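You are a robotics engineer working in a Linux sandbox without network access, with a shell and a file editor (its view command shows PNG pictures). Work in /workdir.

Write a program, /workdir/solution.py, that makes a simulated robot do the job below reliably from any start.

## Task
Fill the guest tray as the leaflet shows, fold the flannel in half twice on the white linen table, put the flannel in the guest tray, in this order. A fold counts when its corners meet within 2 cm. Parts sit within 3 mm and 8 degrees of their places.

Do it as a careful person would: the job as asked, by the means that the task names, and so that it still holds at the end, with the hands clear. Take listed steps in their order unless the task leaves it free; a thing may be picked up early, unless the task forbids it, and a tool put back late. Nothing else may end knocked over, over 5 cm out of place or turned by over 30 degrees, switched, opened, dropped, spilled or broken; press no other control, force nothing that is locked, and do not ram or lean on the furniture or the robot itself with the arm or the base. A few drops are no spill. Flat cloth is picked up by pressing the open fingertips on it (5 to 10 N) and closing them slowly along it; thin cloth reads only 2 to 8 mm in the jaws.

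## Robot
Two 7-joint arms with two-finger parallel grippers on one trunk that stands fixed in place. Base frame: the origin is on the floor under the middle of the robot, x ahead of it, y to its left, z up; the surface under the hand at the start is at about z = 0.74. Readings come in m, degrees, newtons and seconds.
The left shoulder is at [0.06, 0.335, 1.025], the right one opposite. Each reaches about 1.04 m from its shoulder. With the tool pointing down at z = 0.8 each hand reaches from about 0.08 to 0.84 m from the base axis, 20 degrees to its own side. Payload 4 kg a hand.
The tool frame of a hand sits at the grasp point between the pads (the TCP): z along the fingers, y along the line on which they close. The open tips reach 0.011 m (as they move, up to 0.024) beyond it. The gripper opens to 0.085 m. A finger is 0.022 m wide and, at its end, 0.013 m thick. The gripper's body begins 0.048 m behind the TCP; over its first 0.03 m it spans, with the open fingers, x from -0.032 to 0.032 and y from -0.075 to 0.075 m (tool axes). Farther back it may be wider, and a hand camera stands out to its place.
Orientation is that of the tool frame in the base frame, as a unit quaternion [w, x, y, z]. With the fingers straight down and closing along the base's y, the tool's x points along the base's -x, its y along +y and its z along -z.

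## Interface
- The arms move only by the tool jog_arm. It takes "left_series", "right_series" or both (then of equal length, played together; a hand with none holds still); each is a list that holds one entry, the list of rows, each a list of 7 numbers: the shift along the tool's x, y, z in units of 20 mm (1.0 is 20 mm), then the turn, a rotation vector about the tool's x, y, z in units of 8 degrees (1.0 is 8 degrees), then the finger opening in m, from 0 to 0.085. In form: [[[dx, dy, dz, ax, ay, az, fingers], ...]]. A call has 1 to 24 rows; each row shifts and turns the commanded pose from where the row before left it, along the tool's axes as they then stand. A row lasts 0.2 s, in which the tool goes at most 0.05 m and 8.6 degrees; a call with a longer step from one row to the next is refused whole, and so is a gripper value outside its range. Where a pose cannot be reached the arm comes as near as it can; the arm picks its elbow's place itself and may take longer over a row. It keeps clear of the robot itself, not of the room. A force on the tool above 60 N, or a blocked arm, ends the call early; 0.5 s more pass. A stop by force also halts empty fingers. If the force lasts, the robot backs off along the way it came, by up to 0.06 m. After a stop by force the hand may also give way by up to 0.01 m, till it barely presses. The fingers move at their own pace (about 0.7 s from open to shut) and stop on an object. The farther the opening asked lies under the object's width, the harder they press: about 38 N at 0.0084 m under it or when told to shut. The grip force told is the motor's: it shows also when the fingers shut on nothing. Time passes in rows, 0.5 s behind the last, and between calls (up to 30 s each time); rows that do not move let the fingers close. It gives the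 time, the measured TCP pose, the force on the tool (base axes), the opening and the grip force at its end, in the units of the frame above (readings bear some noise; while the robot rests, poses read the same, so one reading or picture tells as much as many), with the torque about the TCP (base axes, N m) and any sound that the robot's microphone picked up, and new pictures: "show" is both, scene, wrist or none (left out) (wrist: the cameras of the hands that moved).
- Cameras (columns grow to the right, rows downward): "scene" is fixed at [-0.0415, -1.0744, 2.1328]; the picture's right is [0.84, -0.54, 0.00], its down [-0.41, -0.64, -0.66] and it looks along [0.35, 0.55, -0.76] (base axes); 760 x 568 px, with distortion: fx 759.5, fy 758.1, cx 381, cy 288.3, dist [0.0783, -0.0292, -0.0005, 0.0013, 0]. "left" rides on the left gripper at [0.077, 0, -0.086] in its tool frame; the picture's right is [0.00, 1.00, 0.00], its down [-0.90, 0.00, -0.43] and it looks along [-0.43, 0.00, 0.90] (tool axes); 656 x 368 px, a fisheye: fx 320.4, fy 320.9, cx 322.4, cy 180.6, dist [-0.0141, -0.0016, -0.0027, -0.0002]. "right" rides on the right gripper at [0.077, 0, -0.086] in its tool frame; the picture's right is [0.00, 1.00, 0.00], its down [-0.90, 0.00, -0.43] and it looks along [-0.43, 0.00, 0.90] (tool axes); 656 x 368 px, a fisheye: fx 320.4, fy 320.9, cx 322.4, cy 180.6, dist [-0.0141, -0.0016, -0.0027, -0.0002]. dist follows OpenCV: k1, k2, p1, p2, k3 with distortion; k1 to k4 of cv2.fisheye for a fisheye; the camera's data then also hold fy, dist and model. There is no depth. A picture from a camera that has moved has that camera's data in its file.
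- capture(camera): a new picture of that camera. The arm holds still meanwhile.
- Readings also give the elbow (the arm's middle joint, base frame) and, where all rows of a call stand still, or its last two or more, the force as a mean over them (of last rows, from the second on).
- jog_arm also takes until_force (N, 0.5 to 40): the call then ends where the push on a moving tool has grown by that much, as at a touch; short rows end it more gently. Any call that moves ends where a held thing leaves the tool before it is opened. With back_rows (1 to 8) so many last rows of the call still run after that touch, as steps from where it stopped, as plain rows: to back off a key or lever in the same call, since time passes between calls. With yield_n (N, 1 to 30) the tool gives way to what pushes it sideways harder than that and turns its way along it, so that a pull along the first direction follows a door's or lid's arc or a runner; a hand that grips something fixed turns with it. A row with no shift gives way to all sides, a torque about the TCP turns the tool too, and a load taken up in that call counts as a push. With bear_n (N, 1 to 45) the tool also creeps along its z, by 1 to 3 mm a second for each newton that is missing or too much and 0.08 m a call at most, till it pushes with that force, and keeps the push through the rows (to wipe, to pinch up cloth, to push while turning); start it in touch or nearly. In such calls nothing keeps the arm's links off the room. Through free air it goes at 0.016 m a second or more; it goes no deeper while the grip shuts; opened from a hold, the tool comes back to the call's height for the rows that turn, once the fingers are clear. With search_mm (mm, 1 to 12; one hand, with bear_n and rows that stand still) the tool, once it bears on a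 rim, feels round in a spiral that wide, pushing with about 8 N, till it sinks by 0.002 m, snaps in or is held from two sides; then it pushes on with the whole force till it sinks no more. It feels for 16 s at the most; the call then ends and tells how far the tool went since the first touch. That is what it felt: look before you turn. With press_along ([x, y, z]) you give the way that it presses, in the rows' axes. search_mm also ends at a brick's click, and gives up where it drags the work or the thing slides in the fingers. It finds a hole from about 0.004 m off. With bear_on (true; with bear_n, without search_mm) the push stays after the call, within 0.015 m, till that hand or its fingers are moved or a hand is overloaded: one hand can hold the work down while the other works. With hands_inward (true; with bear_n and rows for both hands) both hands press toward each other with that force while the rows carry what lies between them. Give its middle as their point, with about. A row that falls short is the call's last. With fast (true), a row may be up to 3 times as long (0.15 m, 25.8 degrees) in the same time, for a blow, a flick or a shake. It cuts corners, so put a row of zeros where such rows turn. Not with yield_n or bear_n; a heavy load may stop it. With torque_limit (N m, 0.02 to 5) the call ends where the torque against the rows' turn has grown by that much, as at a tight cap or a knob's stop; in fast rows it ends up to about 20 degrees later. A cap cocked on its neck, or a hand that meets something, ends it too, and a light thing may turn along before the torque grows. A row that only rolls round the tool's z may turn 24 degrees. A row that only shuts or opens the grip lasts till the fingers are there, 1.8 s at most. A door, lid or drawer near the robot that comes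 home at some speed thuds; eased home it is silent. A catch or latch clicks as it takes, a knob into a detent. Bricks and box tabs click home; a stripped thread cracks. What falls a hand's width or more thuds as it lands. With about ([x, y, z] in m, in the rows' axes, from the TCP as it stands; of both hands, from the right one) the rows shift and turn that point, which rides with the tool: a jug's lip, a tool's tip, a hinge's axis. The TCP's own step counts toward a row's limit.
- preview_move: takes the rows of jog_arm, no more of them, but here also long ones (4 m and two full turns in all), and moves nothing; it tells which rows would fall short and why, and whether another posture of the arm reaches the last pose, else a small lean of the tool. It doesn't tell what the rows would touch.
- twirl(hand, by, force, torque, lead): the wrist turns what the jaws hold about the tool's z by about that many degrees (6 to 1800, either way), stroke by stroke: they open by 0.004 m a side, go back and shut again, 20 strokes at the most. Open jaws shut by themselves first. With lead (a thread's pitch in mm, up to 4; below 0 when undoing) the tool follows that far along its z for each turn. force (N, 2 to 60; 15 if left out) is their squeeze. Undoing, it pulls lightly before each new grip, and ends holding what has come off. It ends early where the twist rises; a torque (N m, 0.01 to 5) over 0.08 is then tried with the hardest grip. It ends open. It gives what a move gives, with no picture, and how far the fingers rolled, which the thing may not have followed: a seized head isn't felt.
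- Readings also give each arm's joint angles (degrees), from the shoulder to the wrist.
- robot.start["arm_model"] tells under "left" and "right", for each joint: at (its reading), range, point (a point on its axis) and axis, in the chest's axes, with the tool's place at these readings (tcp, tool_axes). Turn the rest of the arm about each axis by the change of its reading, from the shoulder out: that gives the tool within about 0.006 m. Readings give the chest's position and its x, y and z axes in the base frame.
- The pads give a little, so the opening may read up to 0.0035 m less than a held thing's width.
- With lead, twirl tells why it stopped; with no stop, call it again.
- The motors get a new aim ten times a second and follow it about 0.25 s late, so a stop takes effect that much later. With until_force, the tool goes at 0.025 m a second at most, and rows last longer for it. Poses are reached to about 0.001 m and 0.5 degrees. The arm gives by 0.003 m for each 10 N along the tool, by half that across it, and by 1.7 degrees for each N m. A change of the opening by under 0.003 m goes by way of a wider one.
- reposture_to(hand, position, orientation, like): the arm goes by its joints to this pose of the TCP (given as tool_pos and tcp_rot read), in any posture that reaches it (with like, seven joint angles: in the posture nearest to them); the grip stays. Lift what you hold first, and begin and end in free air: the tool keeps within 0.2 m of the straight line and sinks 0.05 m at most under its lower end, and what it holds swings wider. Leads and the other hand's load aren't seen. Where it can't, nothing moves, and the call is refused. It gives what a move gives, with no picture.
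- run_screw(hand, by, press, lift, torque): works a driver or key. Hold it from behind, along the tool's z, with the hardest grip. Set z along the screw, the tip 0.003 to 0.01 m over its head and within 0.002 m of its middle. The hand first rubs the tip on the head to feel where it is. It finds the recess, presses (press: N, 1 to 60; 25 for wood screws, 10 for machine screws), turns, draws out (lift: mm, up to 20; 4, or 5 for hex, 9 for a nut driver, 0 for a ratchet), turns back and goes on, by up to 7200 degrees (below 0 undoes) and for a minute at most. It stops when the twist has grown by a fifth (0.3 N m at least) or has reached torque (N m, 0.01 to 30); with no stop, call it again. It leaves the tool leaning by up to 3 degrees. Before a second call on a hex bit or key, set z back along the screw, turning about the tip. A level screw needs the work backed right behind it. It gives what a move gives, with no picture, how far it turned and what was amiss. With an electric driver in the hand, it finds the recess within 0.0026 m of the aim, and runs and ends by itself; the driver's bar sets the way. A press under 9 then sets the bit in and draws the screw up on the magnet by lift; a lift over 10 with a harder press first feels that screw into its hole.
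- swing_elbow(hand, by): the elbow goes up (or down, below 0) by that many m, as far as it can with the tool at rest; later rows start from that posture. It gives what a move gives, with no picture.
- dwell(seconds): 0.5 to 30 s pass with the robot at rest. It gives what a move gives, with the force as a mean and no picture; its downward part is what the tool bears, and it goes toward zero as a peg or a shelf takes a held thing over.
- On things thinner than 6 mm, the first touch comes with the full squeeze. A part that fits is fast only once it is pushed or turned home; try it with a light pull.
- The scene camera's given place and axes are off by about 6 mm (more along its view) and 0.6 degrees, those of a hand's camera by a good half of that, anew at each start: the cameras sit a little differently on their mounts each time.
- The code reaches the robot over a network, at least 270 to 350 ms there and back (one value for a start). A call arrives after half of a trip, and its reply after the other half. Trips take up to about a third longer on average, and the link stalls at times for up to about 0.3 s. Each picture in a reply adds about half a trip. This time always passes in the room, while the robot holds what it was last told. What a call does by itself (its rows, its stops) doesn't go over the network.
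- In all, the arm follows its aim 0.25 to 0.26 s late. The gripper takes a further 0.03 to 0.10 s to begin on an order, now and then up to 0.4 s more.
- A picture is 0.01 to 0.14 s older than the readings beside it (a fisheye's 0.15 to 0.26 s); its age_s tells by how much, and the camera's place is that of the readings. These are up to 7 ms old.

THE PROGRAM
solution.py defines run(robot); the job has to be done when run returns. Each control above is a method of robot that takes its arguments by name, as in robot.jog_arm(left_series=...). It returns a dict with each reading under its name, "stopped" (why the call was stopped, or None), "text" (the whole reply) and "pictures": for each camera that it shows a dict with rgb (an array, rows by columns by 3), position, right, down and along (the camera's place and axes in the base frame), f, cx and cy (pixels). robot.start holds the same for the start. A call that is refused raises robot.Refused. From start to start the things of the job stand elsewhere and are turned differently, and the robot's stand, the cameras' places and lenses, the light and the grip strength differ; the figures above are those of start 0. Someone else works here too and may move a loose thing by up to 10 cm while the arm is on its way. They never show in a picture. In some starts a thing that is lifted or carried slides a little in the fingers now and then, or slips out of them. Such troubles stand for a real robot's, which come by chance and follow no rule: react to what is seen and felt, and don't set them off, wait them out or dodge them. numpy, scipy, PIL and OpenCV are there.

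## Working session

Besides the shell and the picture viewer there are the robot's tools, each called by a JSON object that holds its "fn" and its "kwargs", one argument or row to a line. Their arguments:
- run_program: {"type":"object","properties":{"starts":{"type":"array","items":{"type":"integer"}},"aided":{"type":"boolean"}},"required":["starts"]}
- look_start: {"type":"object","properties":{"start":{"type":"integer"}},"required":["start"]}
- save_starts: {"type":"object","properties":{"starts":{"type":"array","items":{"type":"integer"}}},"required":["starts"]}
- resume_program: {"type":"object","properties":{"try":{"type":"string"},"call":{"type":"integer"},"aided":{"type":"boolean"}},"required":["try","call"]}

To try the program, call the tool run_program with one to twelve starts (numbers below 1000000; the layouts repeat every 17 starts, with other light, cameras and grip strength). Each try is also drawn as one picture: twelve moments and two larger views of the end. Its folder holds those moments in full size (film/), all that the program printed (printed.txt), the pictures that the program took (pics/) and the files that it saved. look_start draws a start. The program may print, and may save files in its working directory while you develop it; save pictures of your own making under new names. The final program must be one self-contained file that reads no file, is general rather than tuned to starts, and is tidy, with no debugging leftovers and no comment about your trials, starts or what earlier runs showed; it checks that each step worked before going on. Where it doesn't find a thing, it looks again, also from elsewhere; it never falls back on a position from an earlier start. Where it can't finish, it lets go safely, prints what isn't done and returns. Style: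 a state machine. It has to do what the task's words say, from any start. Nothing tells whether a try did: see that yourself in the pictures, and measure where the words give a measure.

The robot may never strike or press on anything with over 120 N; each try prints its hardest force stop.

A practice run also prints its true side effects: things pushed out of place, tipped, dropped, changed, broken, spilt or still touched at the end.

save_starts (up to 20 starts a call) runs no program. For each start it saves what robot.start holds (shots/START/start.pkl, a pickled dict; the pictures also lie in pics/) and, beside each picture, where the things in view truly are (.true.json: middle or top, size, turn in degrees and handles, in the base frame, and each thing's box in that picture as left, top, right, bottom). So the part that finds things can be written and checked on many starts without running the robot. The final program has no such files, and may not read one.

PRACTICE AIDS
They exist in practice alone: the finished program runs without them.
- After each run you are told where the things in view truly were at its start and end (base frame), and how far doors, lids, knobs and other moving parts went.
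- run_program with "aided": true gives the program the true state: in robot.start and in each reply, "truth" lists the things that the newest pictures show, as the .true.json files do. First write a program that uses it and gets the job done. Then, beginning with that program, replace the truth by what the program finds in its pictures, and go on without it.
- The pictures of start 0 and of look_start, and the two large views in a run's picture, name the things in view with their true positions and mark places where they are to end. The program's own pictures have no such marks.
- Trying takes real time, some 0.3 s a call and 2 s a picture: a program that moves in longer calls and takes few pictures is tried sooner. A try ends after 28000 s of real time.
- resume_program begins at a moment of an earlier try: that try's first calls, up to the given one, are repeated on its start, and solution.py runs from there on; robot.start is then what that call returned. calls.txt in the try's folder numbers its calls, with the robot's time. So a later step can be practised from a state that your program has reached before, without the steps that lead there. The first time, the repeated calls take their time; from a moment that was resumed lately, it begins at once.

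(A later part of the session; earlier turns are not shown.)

```bash
cd /workdir; cat dev/p5_cloth.py dev/p6_scene.py dev/p7_motion.py
```

```text
# ---------------------------------------------------------------------------
# Seeing the flannel
# ---------------------------------------------------------------------------

FLANNEL, LAYER = 0.267, 0.0033
# The outline after each number of folds: its near, right, far and left side, their play, and how ragged it may be.
OUTLINES = [((0.263, 0.263, 0.263, 0.263), 0.011, 0.012), ((0.266, 0.13, 0.269, 0.13), (0.014, 0.009, 0.014, 0.009), 0.012),
            ((0.139, 0.138, 0.148, 0.138), 0.016, 0.017)]
HEM_INSET = 0.018             # the fingers take a hem this far from its corners


def flannel_outline(views, region, others, height):
    """The flannel's outline on the plane at `height`, anticlockwise; None if it isn't seen.

    `others` are clouds that are not part of it and may hide it.
    """
    sheet = Sheet(*region, 0.0015)
    least, hits = np.full(sheet.xy.shape[:2], np.inf), False
    for view in views:
        pixels = view.project(sheet.points(height))
        seen = view.sees(pixels, view.clear & (view.coloured("yellow") | ~view.silhouette(others, 2)))
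        tones = view.sample(view.tones, pixels)
        least = np.where(seen, np.minimum(least, tones[..., 2] / (tones[..., 0] + 0.1)), least)
        hits = hits | seen & view.sees(pixels, view.coloured("yellow"))
    least[np.isinf(least)] = 0
    if np.sum(hits) * sheet.cell ** 2 < 0.004:
        return None
    mask = (least > 0.55 * np.median(least[hits])).astype(np.uint8)
    _, labels = cv2.connectedComponents(cv2.morphologyEx(mask, cv2.MORPH_OPEN, np.ones((3, 3), np.uint8)))
    patch = labels == np.argmax(np.bincount(labels[hits], labels[hits] > 0))
    cells = max(cv2.findContours(patch.astype(np.uint8), cv2.RETR_EXTERNAL, cv2.CHAIN_APPROX_NONE)[0], key=len)[:, 0]
    line = sheet.xy[cells[:, 1], cells[:, 0]]
    return line if cv2.contourArea(line.astype(np.float32), oriented=True) > 0 else line[::-1]


def leftward(vector):
    """The unit vector a quarter turn to the left of a vector in the plane."""
    return unit(vector[..., ::-1] * [-1, 1])


def nearest_hem(outline):
    """The corners (right and left) at the ends of the stretch that looks most like a hem facing the robot."""
    back, ahead = (unit(np.roll(outline, shift, axis=0) - outline) for shift in (18, -18))
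    angles = np.degrees(np.arccos(np.sum(back * ahead, axis=1)))
    hull = cv2.convexHull(outline.astype(np.float32), returnPoints=False)[:, 0]
    corners = [i for i in hull if angles[i] <= min(angles[j] for j in hull
                                                   if np.linalg.norm(outline[i] - outline[j]) < 0.03)]

    def price(right, left):
        chord = outline[right] - outline[left]
        stretch = np.roll(outline, -left, axis=0)[:(right - left) % len(outline) + 1]
        bulge = np.abs((stretch - outline[left]) @ leftward(chord)).max()
        return ((max(angles[right], 90) + max(angles[left], 90)) / 40 + bulge / 0.02
                + abs(np.linalg.norm(chord) - FLANNEL) / 0.04 + (azimuth(leftward(chord)) / 50) ** 2)

    right, left = min(permutations(corners, 2), key=lambda pair: price(*pair))
    return {"right": outline[right], "left": outline[left]}


def hem_spot(outline, corner, along, inward):
    """The point of a hem next to its corner at which a fingertip just inside of it is well on the flannel."""
    local = (outline - corner) @ np.array([along, inward]).T
    for inset in np.arange(HEM_INSET, 0.05, 0.002):
        offsets = local[np.abs(local[:, 0] - inset) < 0.004, 1]
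        spot = corner + inset * along + np.median(offsets[offsets < offsets.min() + 0.008]) * inward
        pad = spot - PAD_HALF * along + (HEM.bite + 0.006) * inward
        if cv2.pointPolygonTest(outline.astype(np.float32), tuple(pad), True) > 0.004:
            break
    return spot


def within(outline, point, margin):
    """The place nearest to `point` that lies `margin` inside the outline, or as deep in it as any."""
    places = Sheet(outline.min(0), outline.max(0), 0.005).xy.reshape(-1, 2)
    depths = np.array([cv2.pointPolygonTest(outline.astype(np.float32), tuple(place), True) for place in places])
    places = places[depths >= min(margin, depths.max())]
    return places[np.argmin(np.linalg.norm(places - point, axis=1))]


class Quad:
    """The four straight sides that fit an outline: near, right, far and left, as the robot sees them."""

    def __init__(self, outline):
        corners = cv2.boxPoints(cv2.minAreaRect(outline.astype(np.float32))).astype(float)
        corners = corners[np.argsort([azimuth(corner - corners.mean(0)) for corner in corners])]
        corners = np.roll(corners, -np.argmin((corners + np.roll(corners, -1, axis=0))[:, 0]), axis=0)
        for _ in range(3):
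            normals = leftward(np.roll(corners, -1, axis=0) - corners)
            side_of = np.argmin(np.abs(np.einsum("nsk,sk->ns", outline[:, None] - corners, normals)), axis=1)
            lines = [cv2.fitLine(np.vstack([outline[side_of == s], corners[s], corners[(s + 1) % 4]]).astype(np.float32)
                                 * 1000, cv2.DIST_HUBER, 0, 0.01, 0.01)[:, 0] for s in range(4)]
            lines = [np.cross([x / 1000, y / 1000, 1], [dx, dy, 0]) for dx, dy, x, y in lines]
            meetings = np.cross(np.roll(lines, 1, axis=0), lines)
            corners = meetings[:, :2] / meetings[:, 2:]
        self.corners = corners          # near left, near right, far right, far left
        self.centre = corners.mean(0)
        self.sides = np.linalg.norm(np.roll(corners, -1, axis=0) - corners, axis=1)
        self.yaw = azimuth(corners[2] + corners[3] - corners[0] - corners[1])
        self.raggedness = max(abs(cv2.pointPolygonTest(corners.astype(np.float32), tuple(point), True))
                              for point in outline)

    def shows(self, folds):
        """Whether this is the outline of the flannel lying flat with so many neat folds."""
        sides, play, raggedness = OUTLINES[folds]
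        return bool(np.all(np.abs(self.sides - sides) < play) and self.raggedness < raggedness)


# ---------------------------------------------------------------------------
# What is known of the table
# ---------------------------------------------------------------------------

class Setback(Exception):
    """A step did not turn out as it should."""


class Scene:
    """The places of the table's edge, the tray, the parts and the flannel, kept up to date from views."""

    def __init__(self):
        self.edge = None
        self.tray = None
        self.flannel = None
        self.steps = leaflet_steps()
        self.parts = {part.name: part for step in self.steps for part in step}
        self.seated = set()

    def seats(self, part):
        """The poses in which a part is in its place; the lid and the soap go by what holds them."""
        seat = self.tray * Pose(part.seat, rot("z", 90))
        holder = self.holder(part)
        if holder:
            seat = seat.shifted((holder.pose.p - self.tray(holder.seat)) * [1, 1, 0] * (0.5 if part.drop else 1))
        return [seat, seat * Pose(R=rot("z", 180))] if part.oblong else [seat]

    def holder(self, part):
        return next((other for other in self.parts.values() if other.name in self.seated
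                     and other.seat[:2] == part.seat[:2] and other.seat[2] < part.seat[2]), None)

    def over_tray(self, point):
        return bool(np.all(np.abs(self.tray.inverse()(point)[:2]) < TRAY_HALF))

    def in_compartment(self, places):
        """Whether all the places lie within the walls of the flannel's compartment."""
        local = self.tray.inverse()([on_table(xy) for xy in places]) - COMPARTMENT
        return bool(np.all(np.abs(local[:, :2]) < WALL))

    def clouds(self, views=None, behind=None):
        """The parts' bodies; with `behind`, only those that may hide that part in the views."""
        def in_front(part):
            middle, other = (p.pose((0, 0, p.height / 2)) for p in (part, behind))
            return any(np.linalg.norm(middle - view.pose.p) < np.linalg.norm(other - view.pose.p) for view in views)

        return [part.pose(cloud) for part in self.parts.values() if part.pose and part is not behind
                and (behind is None or in_front(part)) for cloud in part.bodies]

    def clutter(self, moving=None):
        clutter = Clutter(self.edge)
        for offset, prism in TRAY_PRISMS:
            clutter.add(self.tray * Pose(offset), [prism], 0.002 if prism.wall else 0.008)
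        for part in self.parts.values():
            if part.pose and part is not moving:
                clutter.add(part.pose, part.prisms, 0.008 if moving and part is self.holder(moving) else 0.0)
        return clutter

    def move_tray(self, pose):
        """Notes a new pose of the tray; what is in it has gone along."""
        for part in self.parts.values():
            if self.tray and part.pose and self.over_tray(part.pose.p):
                part.pose = pose * self.tray.inverse() * part.pose
        self.tray = pose

    def find_tray(self, views):
        guesses = spot_tray(views)
        if self.seated and guesses:
            guesses = [min(guesses, key=self.tray.angle_to)]
        matches = [fit(views, TRAY_EDGES, guess, TURNING, (14, 8, 4)) for guess in guesses]
        if not matches:
            raise Setback("the tray is not in sight")
        self.move_tray(max(matches, key=lambda match: match.share).pose)

    def check_tray(self, views, others=()):
        """Fits the tray anew; the others are what may hide it besides the parts."""
        match = fit(views, TRAY_EDGES, self.tray, TURNING, (8, 4, 2.5, 2), self.clouds() + list(others))
        if match.share < 0.55 and match.count > 30:
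            raise Setback("the tray is not where it was")
        if match.count > 120:
            self.move_tray(match.pose)

    def check_part(self, views, part):
        """Fits a part anew near its known place and tells whether it is there."""
        match = confirm(views, part, part.pose, self.clouds(views, part))
        part.pose = match.pose if match else part.pose
        return match is not None

    def find_part(self, views, part):
        """Looks for a part all over the table; its pose is None if it isn't seen."""
        part.pose = None
        region = ((self.edge, WORKSPACE[0][1]), (self.edge + 0.66, self.tray.p[1] + 0.1))
        others = self.clouds() + [self.tray(TRAY_BODY)]
        matches = [confirm(views, part, pose) for pose in spot_part(views, part, region, others)]
        best = max(filter(None, matches), key=lambda match: match.share, default=None)
        part.pose = best and best.pose

    def find_flannel(self, views, height=LAYER):
        """Notes the flannel's outline on the table and tells whether it is seen."""
        region = ((self.edge + 0.01, WORKSPACE[0][1]), (self.edge + 0.5, WORKSPACE[1][1]))
        outline = flannel_outline(views, region, self.clouds() + [self.tray(TRAY_BODY)], height)
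        self.flannel = self.flannel if outline is None else outline
        return outline is not None


# ---------------------------------------------------------------------------
# Moving
# ---------------------------------------------------------------------------

PARK = {hand: Pose((0.42, 0.5 * side, 1.02), pointing(0)) for hand, side in SIDE.items()}


class Arms:
    """The robot's controls, in terms of poses."""

    def __init__(self, robot):
        self.robot, self.reply = robot, robot.start
        self.cameras = {hand: Camera() for hand in SIDE}
        self.opening = {hand: min(WIDE, self.gap(hand)) for hand in SIDE}

    def tool(self, hand):
        w, x, y, z = self.reply[f"{hand}_tcp_rot"]
        return Pose(self.reply[f"{hand}_tool_pos"], Rotation.from_quat([x, y, z, w]).as_matrix())

    def gap(self, hand):
        return self.reply[f"{hand}_finger_gap"]

    def joints(self, hand):
        return self.reply[f"{hand}_joint angles"]

    def view(self, hand):
        return View(self.reply["pictures"][hand], self.cameras[hand], self.tool(hand), self.gap(hand))

    def wrench(self, hand):
        return np.array([self.reply[f"{hand}_contact_force"], self.reply[f"{hand}_wrist_torque"]])

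    def call(self, control, **arguments):
        self.reply = getattr(self.robot, control)(**arguments)

    def follow(self, ways, step=0.04, still=0, look=False, **options):
        """Moves the hands together through their waypoints and tells whether they got to the end.

        A waypoint is a pose, or a pose and the opening to have on the way to it.
        """
        poses = {hand: self.tool(hand) for hand in ways}
        rows = {hand: [] for hand in ways}
        for points in zip(*ways.values()):
            legs = {}
            for hand, point in zip(ways, points):
                goal, opening = point if isinstance(point, tuple) else (point, self.opening[hand])
                legs[hand] = (goal.p - poses[hand].p, Rotation.from_matrix(poses[hand].R.T @ goal.R).as_rotvec())
                self.opening[hand] = opening
            count = max(1, *(int(np.ceil(max(np.linalg.norm(shift) / step, np.linalg.norm(turn) / np.radians(8))))
                             for shift, turn in legs.values()))
            for (hand, (shift, turn)), _ in product(legs.items(), range(count)):
                local = np.r_[poses[hand].R.T @ shift, turn] / count
                poses[hand] = poses[hand] * nudge(local)
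                rows[hand].append(([*(local[:3] / 0.02), *(np.degrees(local[3:]) / 8), self.opening[hand]], poses[hand]))
        for hand in ways:
            rows[hand] += [([0] * 6 + [self.opening[hand]], poses[hand])] * max(still, 3 * look)
        total = len(rows[hand])
        calls = np.array_split(np.arange(total), -(-total // 24))
        for call in calls:
            series = {f"{hand}_series": [[[float(v) for v in rows[hand][i][0]] for i in call]] for hand in ways}
            if look and call is calls[-1]:
                series["show"] = "wrist"
            aims = {hand: rows[hand][call[-1]][1] for hand in ways}
            self.call("jog_arm", **series, **options)
            astray = any(np.linalg.norm(self.tool(hand).p - aim.p) > 0.012 or self.tool(hand).angle_to(aim) > 4
                         for hand, aim in aims.items())
            if self.reply["stopped"] or (astray and "bear_n" not in options):
                return False
        return True

    def move(self, ways, **options):
        if not self.follow(ways, **options):
            raise Setback(self.reply["stopped"] or "an arm fell short")

    def touch(self, hand, goal, force=3.0, step=0.01):
        """Moves slowly towards `goal` and tells whether something was met on the way."""
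        return not self.follow({hand: [goal]}, step=step, until_force=force)

    def grip(self, hand, opening, still=2, look=False):
        self.follow({hand: [(self.tool(hand), opening)]}, still=still, look=look)

    def bear(self, hand, force, way):
        """Lowers the hand, by `way` or so, till it bears down with `force`."""
        tool = self.tool(hand)
        self.move({hand: [tool]}, still=3 + int(way / 0.003), bear_n=force, press_along=(-tool.R[2]).tolist())

    def way_to(self, hand, goal, floor=0.0):
        """Waypoints to `goal` that keep the TCP at the height `floor` or above on the way."""
        start = self.tool(hand)
        high = [pose.raised(max(0.0, floor - pose.p[2])) for pose in (start, goal)]
        q = self.joints(hand)
        way = sweep(hand, *high, wrist_roll=q[6] + q[4] * np.cos(np.radians(q[5])))
        return high[:1] * bool(floor > start.p[2]) + way + [goal] * bool(floor > goal.p[2])

    def travel(self, goals, floor=CRUISE + 0.035, opening=None, look=False):
        """Takes the hands to their goals through free air, mending an arm's posture if need be."""
        ways = {hand: self.way_to(hand, goal, floor) for hand, goal in goals.items()}
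        length = max(map(len, ways.values()))
        ways = {hand: [(pose, self.opening[hand] if opening is None else opening)
                       for pose in way + way[-1:] * (length - len(way))] for hand, way in ways.items()}
        arrived = self.follow(ways, look=look)
        if self.reply["stopped"]:
            raise Setback(self.reply["stopped"])
        if any([self.mend_posture(hand, goal, floor, arrived) for hand, goal in goals.items()]) or not arrived:
            self.follow({hand: [goal] for hand, goal in goals.items()}, still=2)
            self.move({hand: [goal] for hand, goal in goals.items()}, look=look)

    def poised(self, hand):
        """Whether the elbow is up and no joint is wound near to its end."""
        return bool(np.all(np.abs(self.joints(hand)) < (110, 180, 65, 180, 125, 180, 165)))

    def mend_posture(self, hand, goal, floor, arrived):
        """Raises a drooping elbow and unwinds a twisted arm; tells whether the arm was moved."""
        if arrived and self.poised(hand):
            return False
        self.call("swing_elbow", hand=hand, by=0.4)
        self.grip(hand, self.opening[hand], still=3)
        if self.poised(hand) and (arrived or self.follow({hand: self.way_to(hand, goal, floor)})):
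            return True
        high = goal.raised(max(0.0, floor + 0.05 - goal.p[2]))
        self.follow({hand: [self.tool(hand).raised(max(0.0, floor + 0.05 - self.tool(hand).p[2]))]})
        x, y, z, w = Rotation.from_matrix(high.R).as_quat()
        try:
            self.call("reposture_to", hand=hand, position=high.p.tolist(), orientation=[w, x, y, z],
                      like=posture(hand, high)[0].tolist())
        except self.robot.Refused as refusal:
            raise Setback(f"the {hand} arm cannot get there ({refusal})")
        return True
```

```bash
cd /workdir; cat dev/p9_flannel.py
```

```text
# Ways for one hand with the flannel: the fingertips' distance from where the way is counted, their height
# and the opening.  They count from the strip's end that stays, and from the middle of the tray's compartment.
ONTO_END = ((-0.205, 0.032, 0), (-0.188, 0.061, 0), (-0.16, 0.08, 0), (-0.133, 0.086, 0),
            (-0.104, 0.082, 0), (-0.074, 0.064, 0), (-0.056, 0.041, 0), (-0.048, 0.022, 0))
OFF_END = ((-0.048, 0.022, 0.024), (-0.048, 0.022, 0.024), (-0.041, 0.022, 0.036), (0.027, 0.028, 0.036), (0.027, 0.072, 0.036))
OVER_WALL = ((-0.19, 0.026, 0), (-0.17, 0.042, 0), (-0.14, 0.054, 0), (-0.08, 0.054, 0))
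INTO_TRAY = ((-0.04, 0.046, 0), (0.0, 0.039, 0), (0.046, 0.034, 0),
             (0.046, 0.034, 0.035), (0.056, 0.034, 0.05), (0.072, 0.05, 0.06), (0.072, 0.11, 0.06))
RUN_UP = 0.162                # the crease lies this far from the compartment's middle when it is taken up
HANGING = 0.36                # from this height of the fingertips the flannel hangs free
CAUGHT = 0.0012               # shut fingers that stand wider than this have flannel between them
# The second fold shifts the strip's layers against each other.  To share that out, the first fold lays its hem
# SHEAR away from the tray and OVERLAP beyond the other hem, and the second lays its end SKEW nearer to the robot.
SHEAR, OVERLAP, SKEW = 0.013, 0.001, 0.002


class Folding(Looking):
    """The steps that spread the flannel, fold it and put it into the tray."""

    quad, folds, spreads, holders, hanging = None, 0, 0, (), False

    def look_across(self, target):
        """A view from each side of the target, as far as the hands get there."""
        goals = {}
        for hand, side in SIDE.items():
            options = {(turn, slant): gaze(target - 0.03 * heading((turn - 90) * side), (turn - 90) * side, 0.4, slant)
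                       for turn in (0, 15, 30, 45) for slant in (20, 30, 40, 50)}
            best = options[min(options, key=lambda key: strain(hand, options[key]) + sum(key) / 40)]
            goals[hand] = best if np.isfinite(strain(hand, best)) else PARK[hand]
        return self.look_from(goals)

    def see_flannel(self):
        """Looks at the flannel, again if it lay off the middle of the pictures, and all over if it is gone."""
        scene, height = self.scene, LAYER * (2 if self.folds else 1)
        for _ in range(4):
            if scene.flannel is not None:
                target = on_table(scene.flannel.mean(0))
                views = self.look_down(target, 0.28) if self.folds == 2 else self.look_across(target)
                if scene.find_flannel(views, height + TRAY_FLOOR * scene.over_tray(target)):
                    if np.linalg.norm(scene.flannel.mean(0) - target[:2]) < (0.025 if self.folds == 2 else 0.05):
                        return
                    continue
            if not any(scene.find_flannel(self.overlook(outlooks), height) for outlooks in OVERVIEW):
                break
        raise Setback("the flannel is not in sight")

    def assess(self):
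        """Picks the step that the flannel's shape and place call for."""
        self.see_flannel()
        self.quad = Quad(self.scene.flannel)
        if self.quad.shows(0):
            self.folds = 0
            return State.FOLD_ONCE
        if not self.quad.shows(self.folds):
            return State.UNFOLD if self.folds else State.SPREAD
        if self.folds == 1:
            return State.FOLD_AGAIN
        if self.scene.in_compartment(self.scene.flannel):
            return State.INSPECT
        return State.STOW if self.lined_up() else State.SLIDE

    # Taking and carrying a hem -----------------------------------------------

    def press_on(self, hand, first):
        """Lowers the fingertips onto the flannel, as in the pose `first`, and tells by how much they stand over that."""
        self.arms.touch(hand, first.raised(TABLE - 0.02 - first((0, 0, tip_reach(0.0)))[2]), 2.5)
        return self.arms.tool(hand).p[2] - first.p[2]

    def rub(self, hand, way, force, **options):
        """Goes along a way with the fingertips pressed on the flannel."""
        height, tool = self.press_on(hand, way[0][0]), self.arms.tool(hand)
        self.arms.move({hand: [(tool, way[0][1])] + [(pose.raised(height), opening) for pose, opening in way]},
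                       bear_n=force, press_along=(-tool.R[2]).tolist(), **options)

    def approach(self, ways):
        """Brings the hands over the starts of their ways."""
        for idle in SIDE.keys() - ways.keys():
            self.park(idle)
        opening = max(way[0][1] for way in ways.values())
        self.arms.travel({hand: way[0][0].raised(0.07) for hand, way in ways.items()}, opening=opening)
        self.arms.move({hand: [way[0][0].raised(0.04)] for hand, way in ways.items()})

    def pinch(self, ways, force):
        """Presses each hand's open fingertips on the flannel and closes them slowly along its way."""
        self.approach(ways)
        self.holders = tuple(ways)
        for hand, way in ways.items():
            self.rub(hand, way, force, still=3)
            if self.arms.gap(hand) < CAUGHT:
                raise Setback("the fingers did not catch the flannel")

    def plan_hem(self, corners, pinch):
        """The price, the hands' ways and the azimuth into the flannel for taking a hem by its corners."""
        across, clutter = unit(corners["left"] - corners["right"]), self.scene.clutter()
        ahead = -leftward(across)
        spots = {hand: hem_spot(self.scene.flannel, corner, -SIDE[hand] * across, ahead) for hand, corner in corners.items()}
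        width, price, ways = np.linalg.norm(spots["left"] - spots["right"]), 0.0, {}
        for hand, spot in spots.items():
            stance = hem_stance(hand, spot + (pinch.bite - pinch.opening / 2) * ahead, 0.0, azimuth(ahead), width, clutter, [0])
            ways[hand] = pinching(pinch, spot, azimuth(ahead), -90 * SIDE[hand], stance.tilt)
            price += stance.price
        return price, ways, azimuth(ahead)

    def fingertips(self, hand):
        return self.arms.tool(hand)((0, 0, tip_reach(0.0)))

    def held_hem(self):
        """The middle and the width of what is held."""
        first, last = (self.fingertips(self.holders[index])[:2] for index in (0, -1))
        return (first + last) / 2, np.linalg.norm(first - last)

    def carry_hem(self, way, width, inward=0.0, **options):
        """Moves the held hem along waypoints: its middle, its height and perhaps the opening."""
        clutter, across = self.scene.clutter(), heading(inward + 90)[:2] * width / 2
        self.arms.move({hand: [(hem_stance(hand, middle + SIDE[hand] * across, height, inward, width or np.inf, clutter).tool,
                                *(opening or [0.0])) for middle, height, *opening in way]
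                        for hand in self.holders}, **options)

    def drop_hem(self, middle, width, inward=0.0):
        """Opens the fingers a little and lets them go on, so that the hem rolls out flat."""
        ahead = heading(inward)[:2]
        self.carry_hem([(middle, 0.016, 0.016)], width, inward, still=1)
        self.carry_hem([(middle + on * ahead, height, 0.03) for on, height in ((0.007, 0.016), (0.045, 0.022), (0.045, 0.066))],
                       width, inward, step=0.01)

    def let_go(self):
        """Opens the hands that are at the flannel; if it hangs from them, it is first brought back onto the table."""
        arms = self.arms
        self.holders = tuple(hand for hand in self.holders if arms.gap(hand) > CAUGHT and not arms.opening[hand])
        for hand in set(SIDE) - set(self.holders):
            self.withdraw(hand)
        if self.hanging and self.holders:
            try:
                self.draw_over_edge()
            except Setback:
                shift = on_table((self.scene.edge + 0.3, 0), 0.1) - self.fingertips(self.holders[0])
                arms.follow({hand: [arms.tool(hand).shifted(shift * [1, 0, 1])] for hand in self.holders})
        for hand in self.holders:
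            self.withdraw(hand)
        self.holders, self.hanging = (), False

    # Spreading ---------------------------------------------------------------

    def work_site(self):
        """The y at which to spread the flannel: beside the tray, where the hands get to most easily."""
        scene, clutter, width = self.scene, self.scene.clutter(), FLANNEL - 2 * HEM_INSET
        tray = scene.tray(TRAY_BODY)
        beside = tray[tray[:, 0] < scene.edge + 0.38, 1]

        def price(y):
            start = np.array([scene.edge + 0.25, y - np.sign(y) * FLANNEL / 2])
            return (sum(hem_stance(hand, (scene.edge + x, y + side * width / 2), 0.015, 0, width, clutter).price
                        for hand, side in SIDE.items() for x in (0.05, 0.2, 0.34))
                    + 2 * self.plan_fold(start, start + [0, np.sign(y) * FLANNEL])[0])

        return min((limit + side * (FLANNEL / 2 + gap) for limit, side in ((beside.max(), 1), (beside.min(), -1))
                    for gap in (0.05, 0.07, 0.09, 0.11)), key=price)

    def lift_hem(self, inward):
        middle, width = self.held_hem()
        self.folds = 0
        self.carry_hem([(middle, 0.03), (middle - [0.02, 0], 0.1)], width, inward, step=0.02)
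        self.hanging = True

    def draw_over_edge(self):
        """Hangs the flannel in front of the table, stretches its hem if both hands hold it, and draws it over the edge."""
        arms, edge = self.arms, self.scene.edge
        middle, width = self.held_hem()
        high, low = np.array([edge + 0.03, middle[1]]), np.array([edge - 0.035, self.work_site()])
        self.scene.flannel = np.array([low + [0.2, 0]])
        rising = max(0.22, self.fingertips(self.holders[0])[2] - TABLE)
        self.carry_hem([((middle + high) / 2, rising), (high, HANGING), (low + [0.03, 0], HANGING), (low, 0.3)], width, step=0.03)
        if width:
            wide = FLANNEL - 2 * HEM_INSET + 0.006
            arms.follow({hand: [arms.tool(hand).shifted((0, side * (wide - width) / 2, 0))] for hand, side in SIDE.items()},
                        step=0.003, until_force=2)
            if min(map(arms.gap, SIDE)) < CAUGHT:
                raise Setback("the hem has left the fingers")
            width = self.held_hem()[1] - 0.006
        end = low + [0.335 if width else 0.39, 0]
        self.carry_hem([(low, 0.065), (low + [0.055, 0], 0.034), (low + [0.2, 0], 0.024), (end, 0.016)], width, step=0.025)
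        self.hanging = False
        self.drop_hem(end, width)

    def spread(self):
        """Lays the flannel out flat, by the side that looks most like a hem."""
        doubled = self.spreads and cv2.contourArea(self.scene.flannel.astype(np.float32)) < 0.75 * FLANNEL ** 2
        pinch = PLEAT if doubled else HEM
        price, ways, inward = self.plan_hem(nearest_hem(self.scene.flannel), pinch)
        if not np.isfinite(price):
            return State.UNFOLD
        self.pinch(ways, pinch.force)
        self.lift_hem(inward)
        self.draw_over_edge()
        self.spreads += 1
        return State.ASSESS

    def unfold(self):
        """Takes the top layer near its far corner with one hand, so that the flannel falls open, and lays it out."""
        far = sorted(self.quad.corners[2:], key=lambda corner: -abs(corner[1] - self.scene.tray.p[1]))
        pinch = PLEATS[self.setbacks[State.UNFOLD] % len(PLEATS)]
        spot = within(self.scene.flannel, far[0] + 0.04 * unit(far[1] - far[0]), 0.015 + pinch.opening / 2 + FINGER)
        stances = {hand: hem_stance(hand, spot, 0.0, 0, np.inf, self.scene.clutter(), [0]) for hand in SIDE}
        hand = min(SIDE, key=lambda hand: stances[hand].price + stances[hand].tilt / 10)
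        edge = spot - [pinch.bite - pinch.opening / 2, 0]
        self.pinch({hand: pinching(pinch, edge, 0, -90 * SIDE[hand], stances[hand].tilt)}, pinch.force)
        self.lift_hem(0)
        self.draw_over_edge()
        self.spreads = 1
        return State.ASSESS

    # Folding -----------------------------------------------------------------

    def fold_once(self):
        """Lays the near hem onto the far one."""
        near_left, near_right, far_right, far_left = self.quad.corners
        price, ways, _ = self.plan_hem({"left": near_left, "right": near_right}, HEM)
        if not np.isfinite(price) or abs(self.quad.centre[1] - self.work_site()) > 0.06 or abs(self.quad.yaw) > 15:
            return State.SPREAD
        self.pinch(ways, HEM.force)
        ahead = leftward(far_right - far_left)
        outward = leftward(ahead) * np.sign(self.quad.centre[1] - self.scene.tray.p[1])
        near, far = (near_left + near_right) / 2, (far_left + far_right) / 2 + SHEAR * outward + OVERLAP * ahead
        width, inward = self.held_hem()[1], azimuth(ahead)
        self.carry_hem([(near + share * (far - near), height) for share, height in
                        ((0.114, 0.034), (0.26, 0.074), (0.49, 0.089), (0.74, 0.074), (0.88, 0.039))], width, inward, step=0.02)
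        self.carry_hem([(far, 0.016)], width, inward, step=0.01)
        self.folds = 1
        self.drop_hem(far, width, inward)
        return State.ASSESS

    def strip_ends(self):
        """The middles of the outline's side next to the tray and of the opposite one."""
        corners = self.quad.corners
        return sorted((corners[[0, 3]].mean(0), corners[[1, 2]].mean(0)), key=lambda end: abs(end[1] - self.scene.tray.p[1]))

    def plan_fold(self, start, end):
        """The price, hand and ways for laying the strip's end at `start` onto that at `end`."""
        clutter, towards, options = self.scene.clutter(), azimuth(end - start), []
        for hand, tilt in product(SIDE, (0, 15)):
            ways = [pinching(END, start, towards, away(towards), tilt)]
            ways += [drawing(way, end - [SKEW, 0], towards, away(towards), tilt) for way in (ONTO_END, OFF_END)]
            options.append((tilt / 15 + way_price(hand, ways[0], clutter) + way_price(hand, ways[2], clutter), hand, ways))
        return min(options, key=first_of)

    def fold_again(self):
        """Lays the strip's end that is next to the tray onto its other end."""
        start, end = self.strip_ends()
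        _, hand, (pinch, over, off) = self.plan_fold(start, end)
        self.pinch({hand: pinch}, END.force)
        self.arms.move({hand: over}, step=0.02)
        self.scene.flannel, self.folds = np.array([end + (start - end) / 4]), 2
        self.arms.move({hand: off}, step=0.01)
        return State.ASSESS

    # Putting it into the tray ------------------------------------------------

    def across_tray(self):
        """The azimuth that leads from the flannel's side square into the tray."""
        return self.scene.tray.yaw - 90 * np.sign(self.scene.tray.inverse()(on_table(self.quad.centre))[1])

    def lined_up(self):
        """Whether the folded flannel lies so that a straight tow takes it into the compartment."""
        crease, ends = self.strip_ends()
        way = self.scene.tray(COMPARTMENT)[:2] - crease
        return (abs(np.linalg.norm(way) - RUN_UP) < 0.012 and abs(wrap(azimuth(way) - azimuth(crease - ends))) < 7
                and abs(wrap(azimuth(way) - self.across_tray())) < 20)

    def plan_stow(self, crease, towards):
        """The price, hand and ways for taking the flannel by its crease, which faces `towards`, and towing it in."""
        middle, clutter, options = self.scene.tray(COMPARTMENT)[:2], self.scene.clutter(), []
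        entry = azimuth(middle - crease)
        for hand, tilt in product(SIDE, (0, 10)):
            pinch = pinching(BACK, crease, towards + 180, away(towards + 180), tilt)
            over = [(pose.raised(FLANNEL / 4 * heading(tilt)[1]), 0.0) for pose, _ in drawing(OVER_WALL, middle, entry, away(entry), tilt, 0)]
            price = (tilt / 10 + SIDE[hand] * heading(entry)[1] / 4 + way_price(hand, pinch, clutter)
                     + max(strain(hand, pose) for pose, _ in over))
            for lean in (0, -10, -20, -30):
                into = drawing(INTO_TRAY, middle, entry, away(entry), tilt, lean)
                options.append((price - lean / 20 + way_price(hand, into, clutter), hand, (pinch, over, into)))
        return min(options, key=first_of)

    def berth(self):
        """Where the folded flannel's middle is to be slid, and the azimuth that its crease is to face."""
        scene, (crease, ends) = self.scene, self.strip_ends()
        middle, length = scene.tray(COMPARTMENT)[:2], np.linalg.norm(crease - ends)
        if scene.in_compartment([self.quad.centre]):
            return middle, azimuth(crease - ends) + wrap(scene.tray.yaw - azimuth(crease - ends), 90)

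        def place(turn):
            return middle - (RUN_UP + length / 2) * heading(self.across_tray() + turn)[:2], self.across_tray() + turn

        def price(turn):
            centre, towards = place(turn)
            return (abs(turn) / 5 + max(0.0, scene.edge + 0.115 - centre[0]) / 0.005
                    + self.plan_stow(centre + length / 2 * heading(towards)[:2], towards)[0])

        return place(min(range(-15, 16, 5), key=price))

    def slide(self):
        """Presses on the folded flannel and slides it in front of the compartment or, once in there, to its middle."""
        self.see_tray()
        (crease, ends), clutter, goal = self.strip_ends(), self.scene.clutter(), self.berth()
        ways = {(hand, tilt): [(leaning(xy, 0.0, towards, 0, away(goal[1]), tilt), 0.06)
                               for xy, towards in ((self.quad.centre, azimuth(crease - ends)), goal)]
                for hand, tilt in product(SIDE, (0, 10, 20))}
        hand, tilt = min(ways, key=lambda key: key[1] / 10 + way_price(key[0], ways[key], clutter))
        self.approach({hand: ways[hand, tilt]})
        self.rub(hand, ways[hand, tilt], 4, step=0.01, still=2)
        self.scene.flannel = np.array([goal[0]])
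        self.arms.move({hand: [self.arms.tool(hand).raised(0.06)]})
        return State.ASSESS

    def stow(self):
        """Takes the folded flannel by its crease and tows it over the tray's wall into the compartment."""
        arms, (crease, ends) = self.arms, self.strip_ends()
        _, hand, (pinch, over, into) = self.plan_stow(crease, azimuth(crease - ends))
        self.pinch({hand: pinch}, BACK.force)
        if not arms.follow({hand: over}, step=0.012, until_force=2):
            arms.move({hand: [arms.tool(hand).raised(0.025), over[-1][0].raised(0.025)]}, step=0.012)
        self.scene.flannel = np.array([self.scene.tray(COMPARTMENT)[:2]])
        arms.move({hand: into}, step=0.012)
        return State.ASSESS

    def inspect(self):
        for hand in SIDE:
            self.park(hand)
        return State.DONE


class Job(Filling, Folding):
    """The state machine: each state is a method that gives the next state or raises a Setback."""

    def __init__(self, robot):
        super().__init__(robot)
        self.setbacks = Counter()

    def run(self, state=State.SURVEY):
        while state is not State.DONE:
            try:
                state = getattr(self, state.name.lower())()
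            except Setback as setback:
                state = self.recover(state, setback)

    def recover(self, state, setback):
        print(f"{state.name}: {setback}")
        self.setbacks[state] += 1
        if state is State.PLACE and self.holding():
            self.put_back()
        self.let_go()
        if self.setbacks[state] > 4:
            return State.DONE
        if state in (State.PICK, State.PLACE, State.CHOOSE, State.SEARCH):
            return State.SEARCH
        return State.SURVEY if state is State.SURVEY else State.ASSESS


def run(robot):
    Job(robot).run()
```

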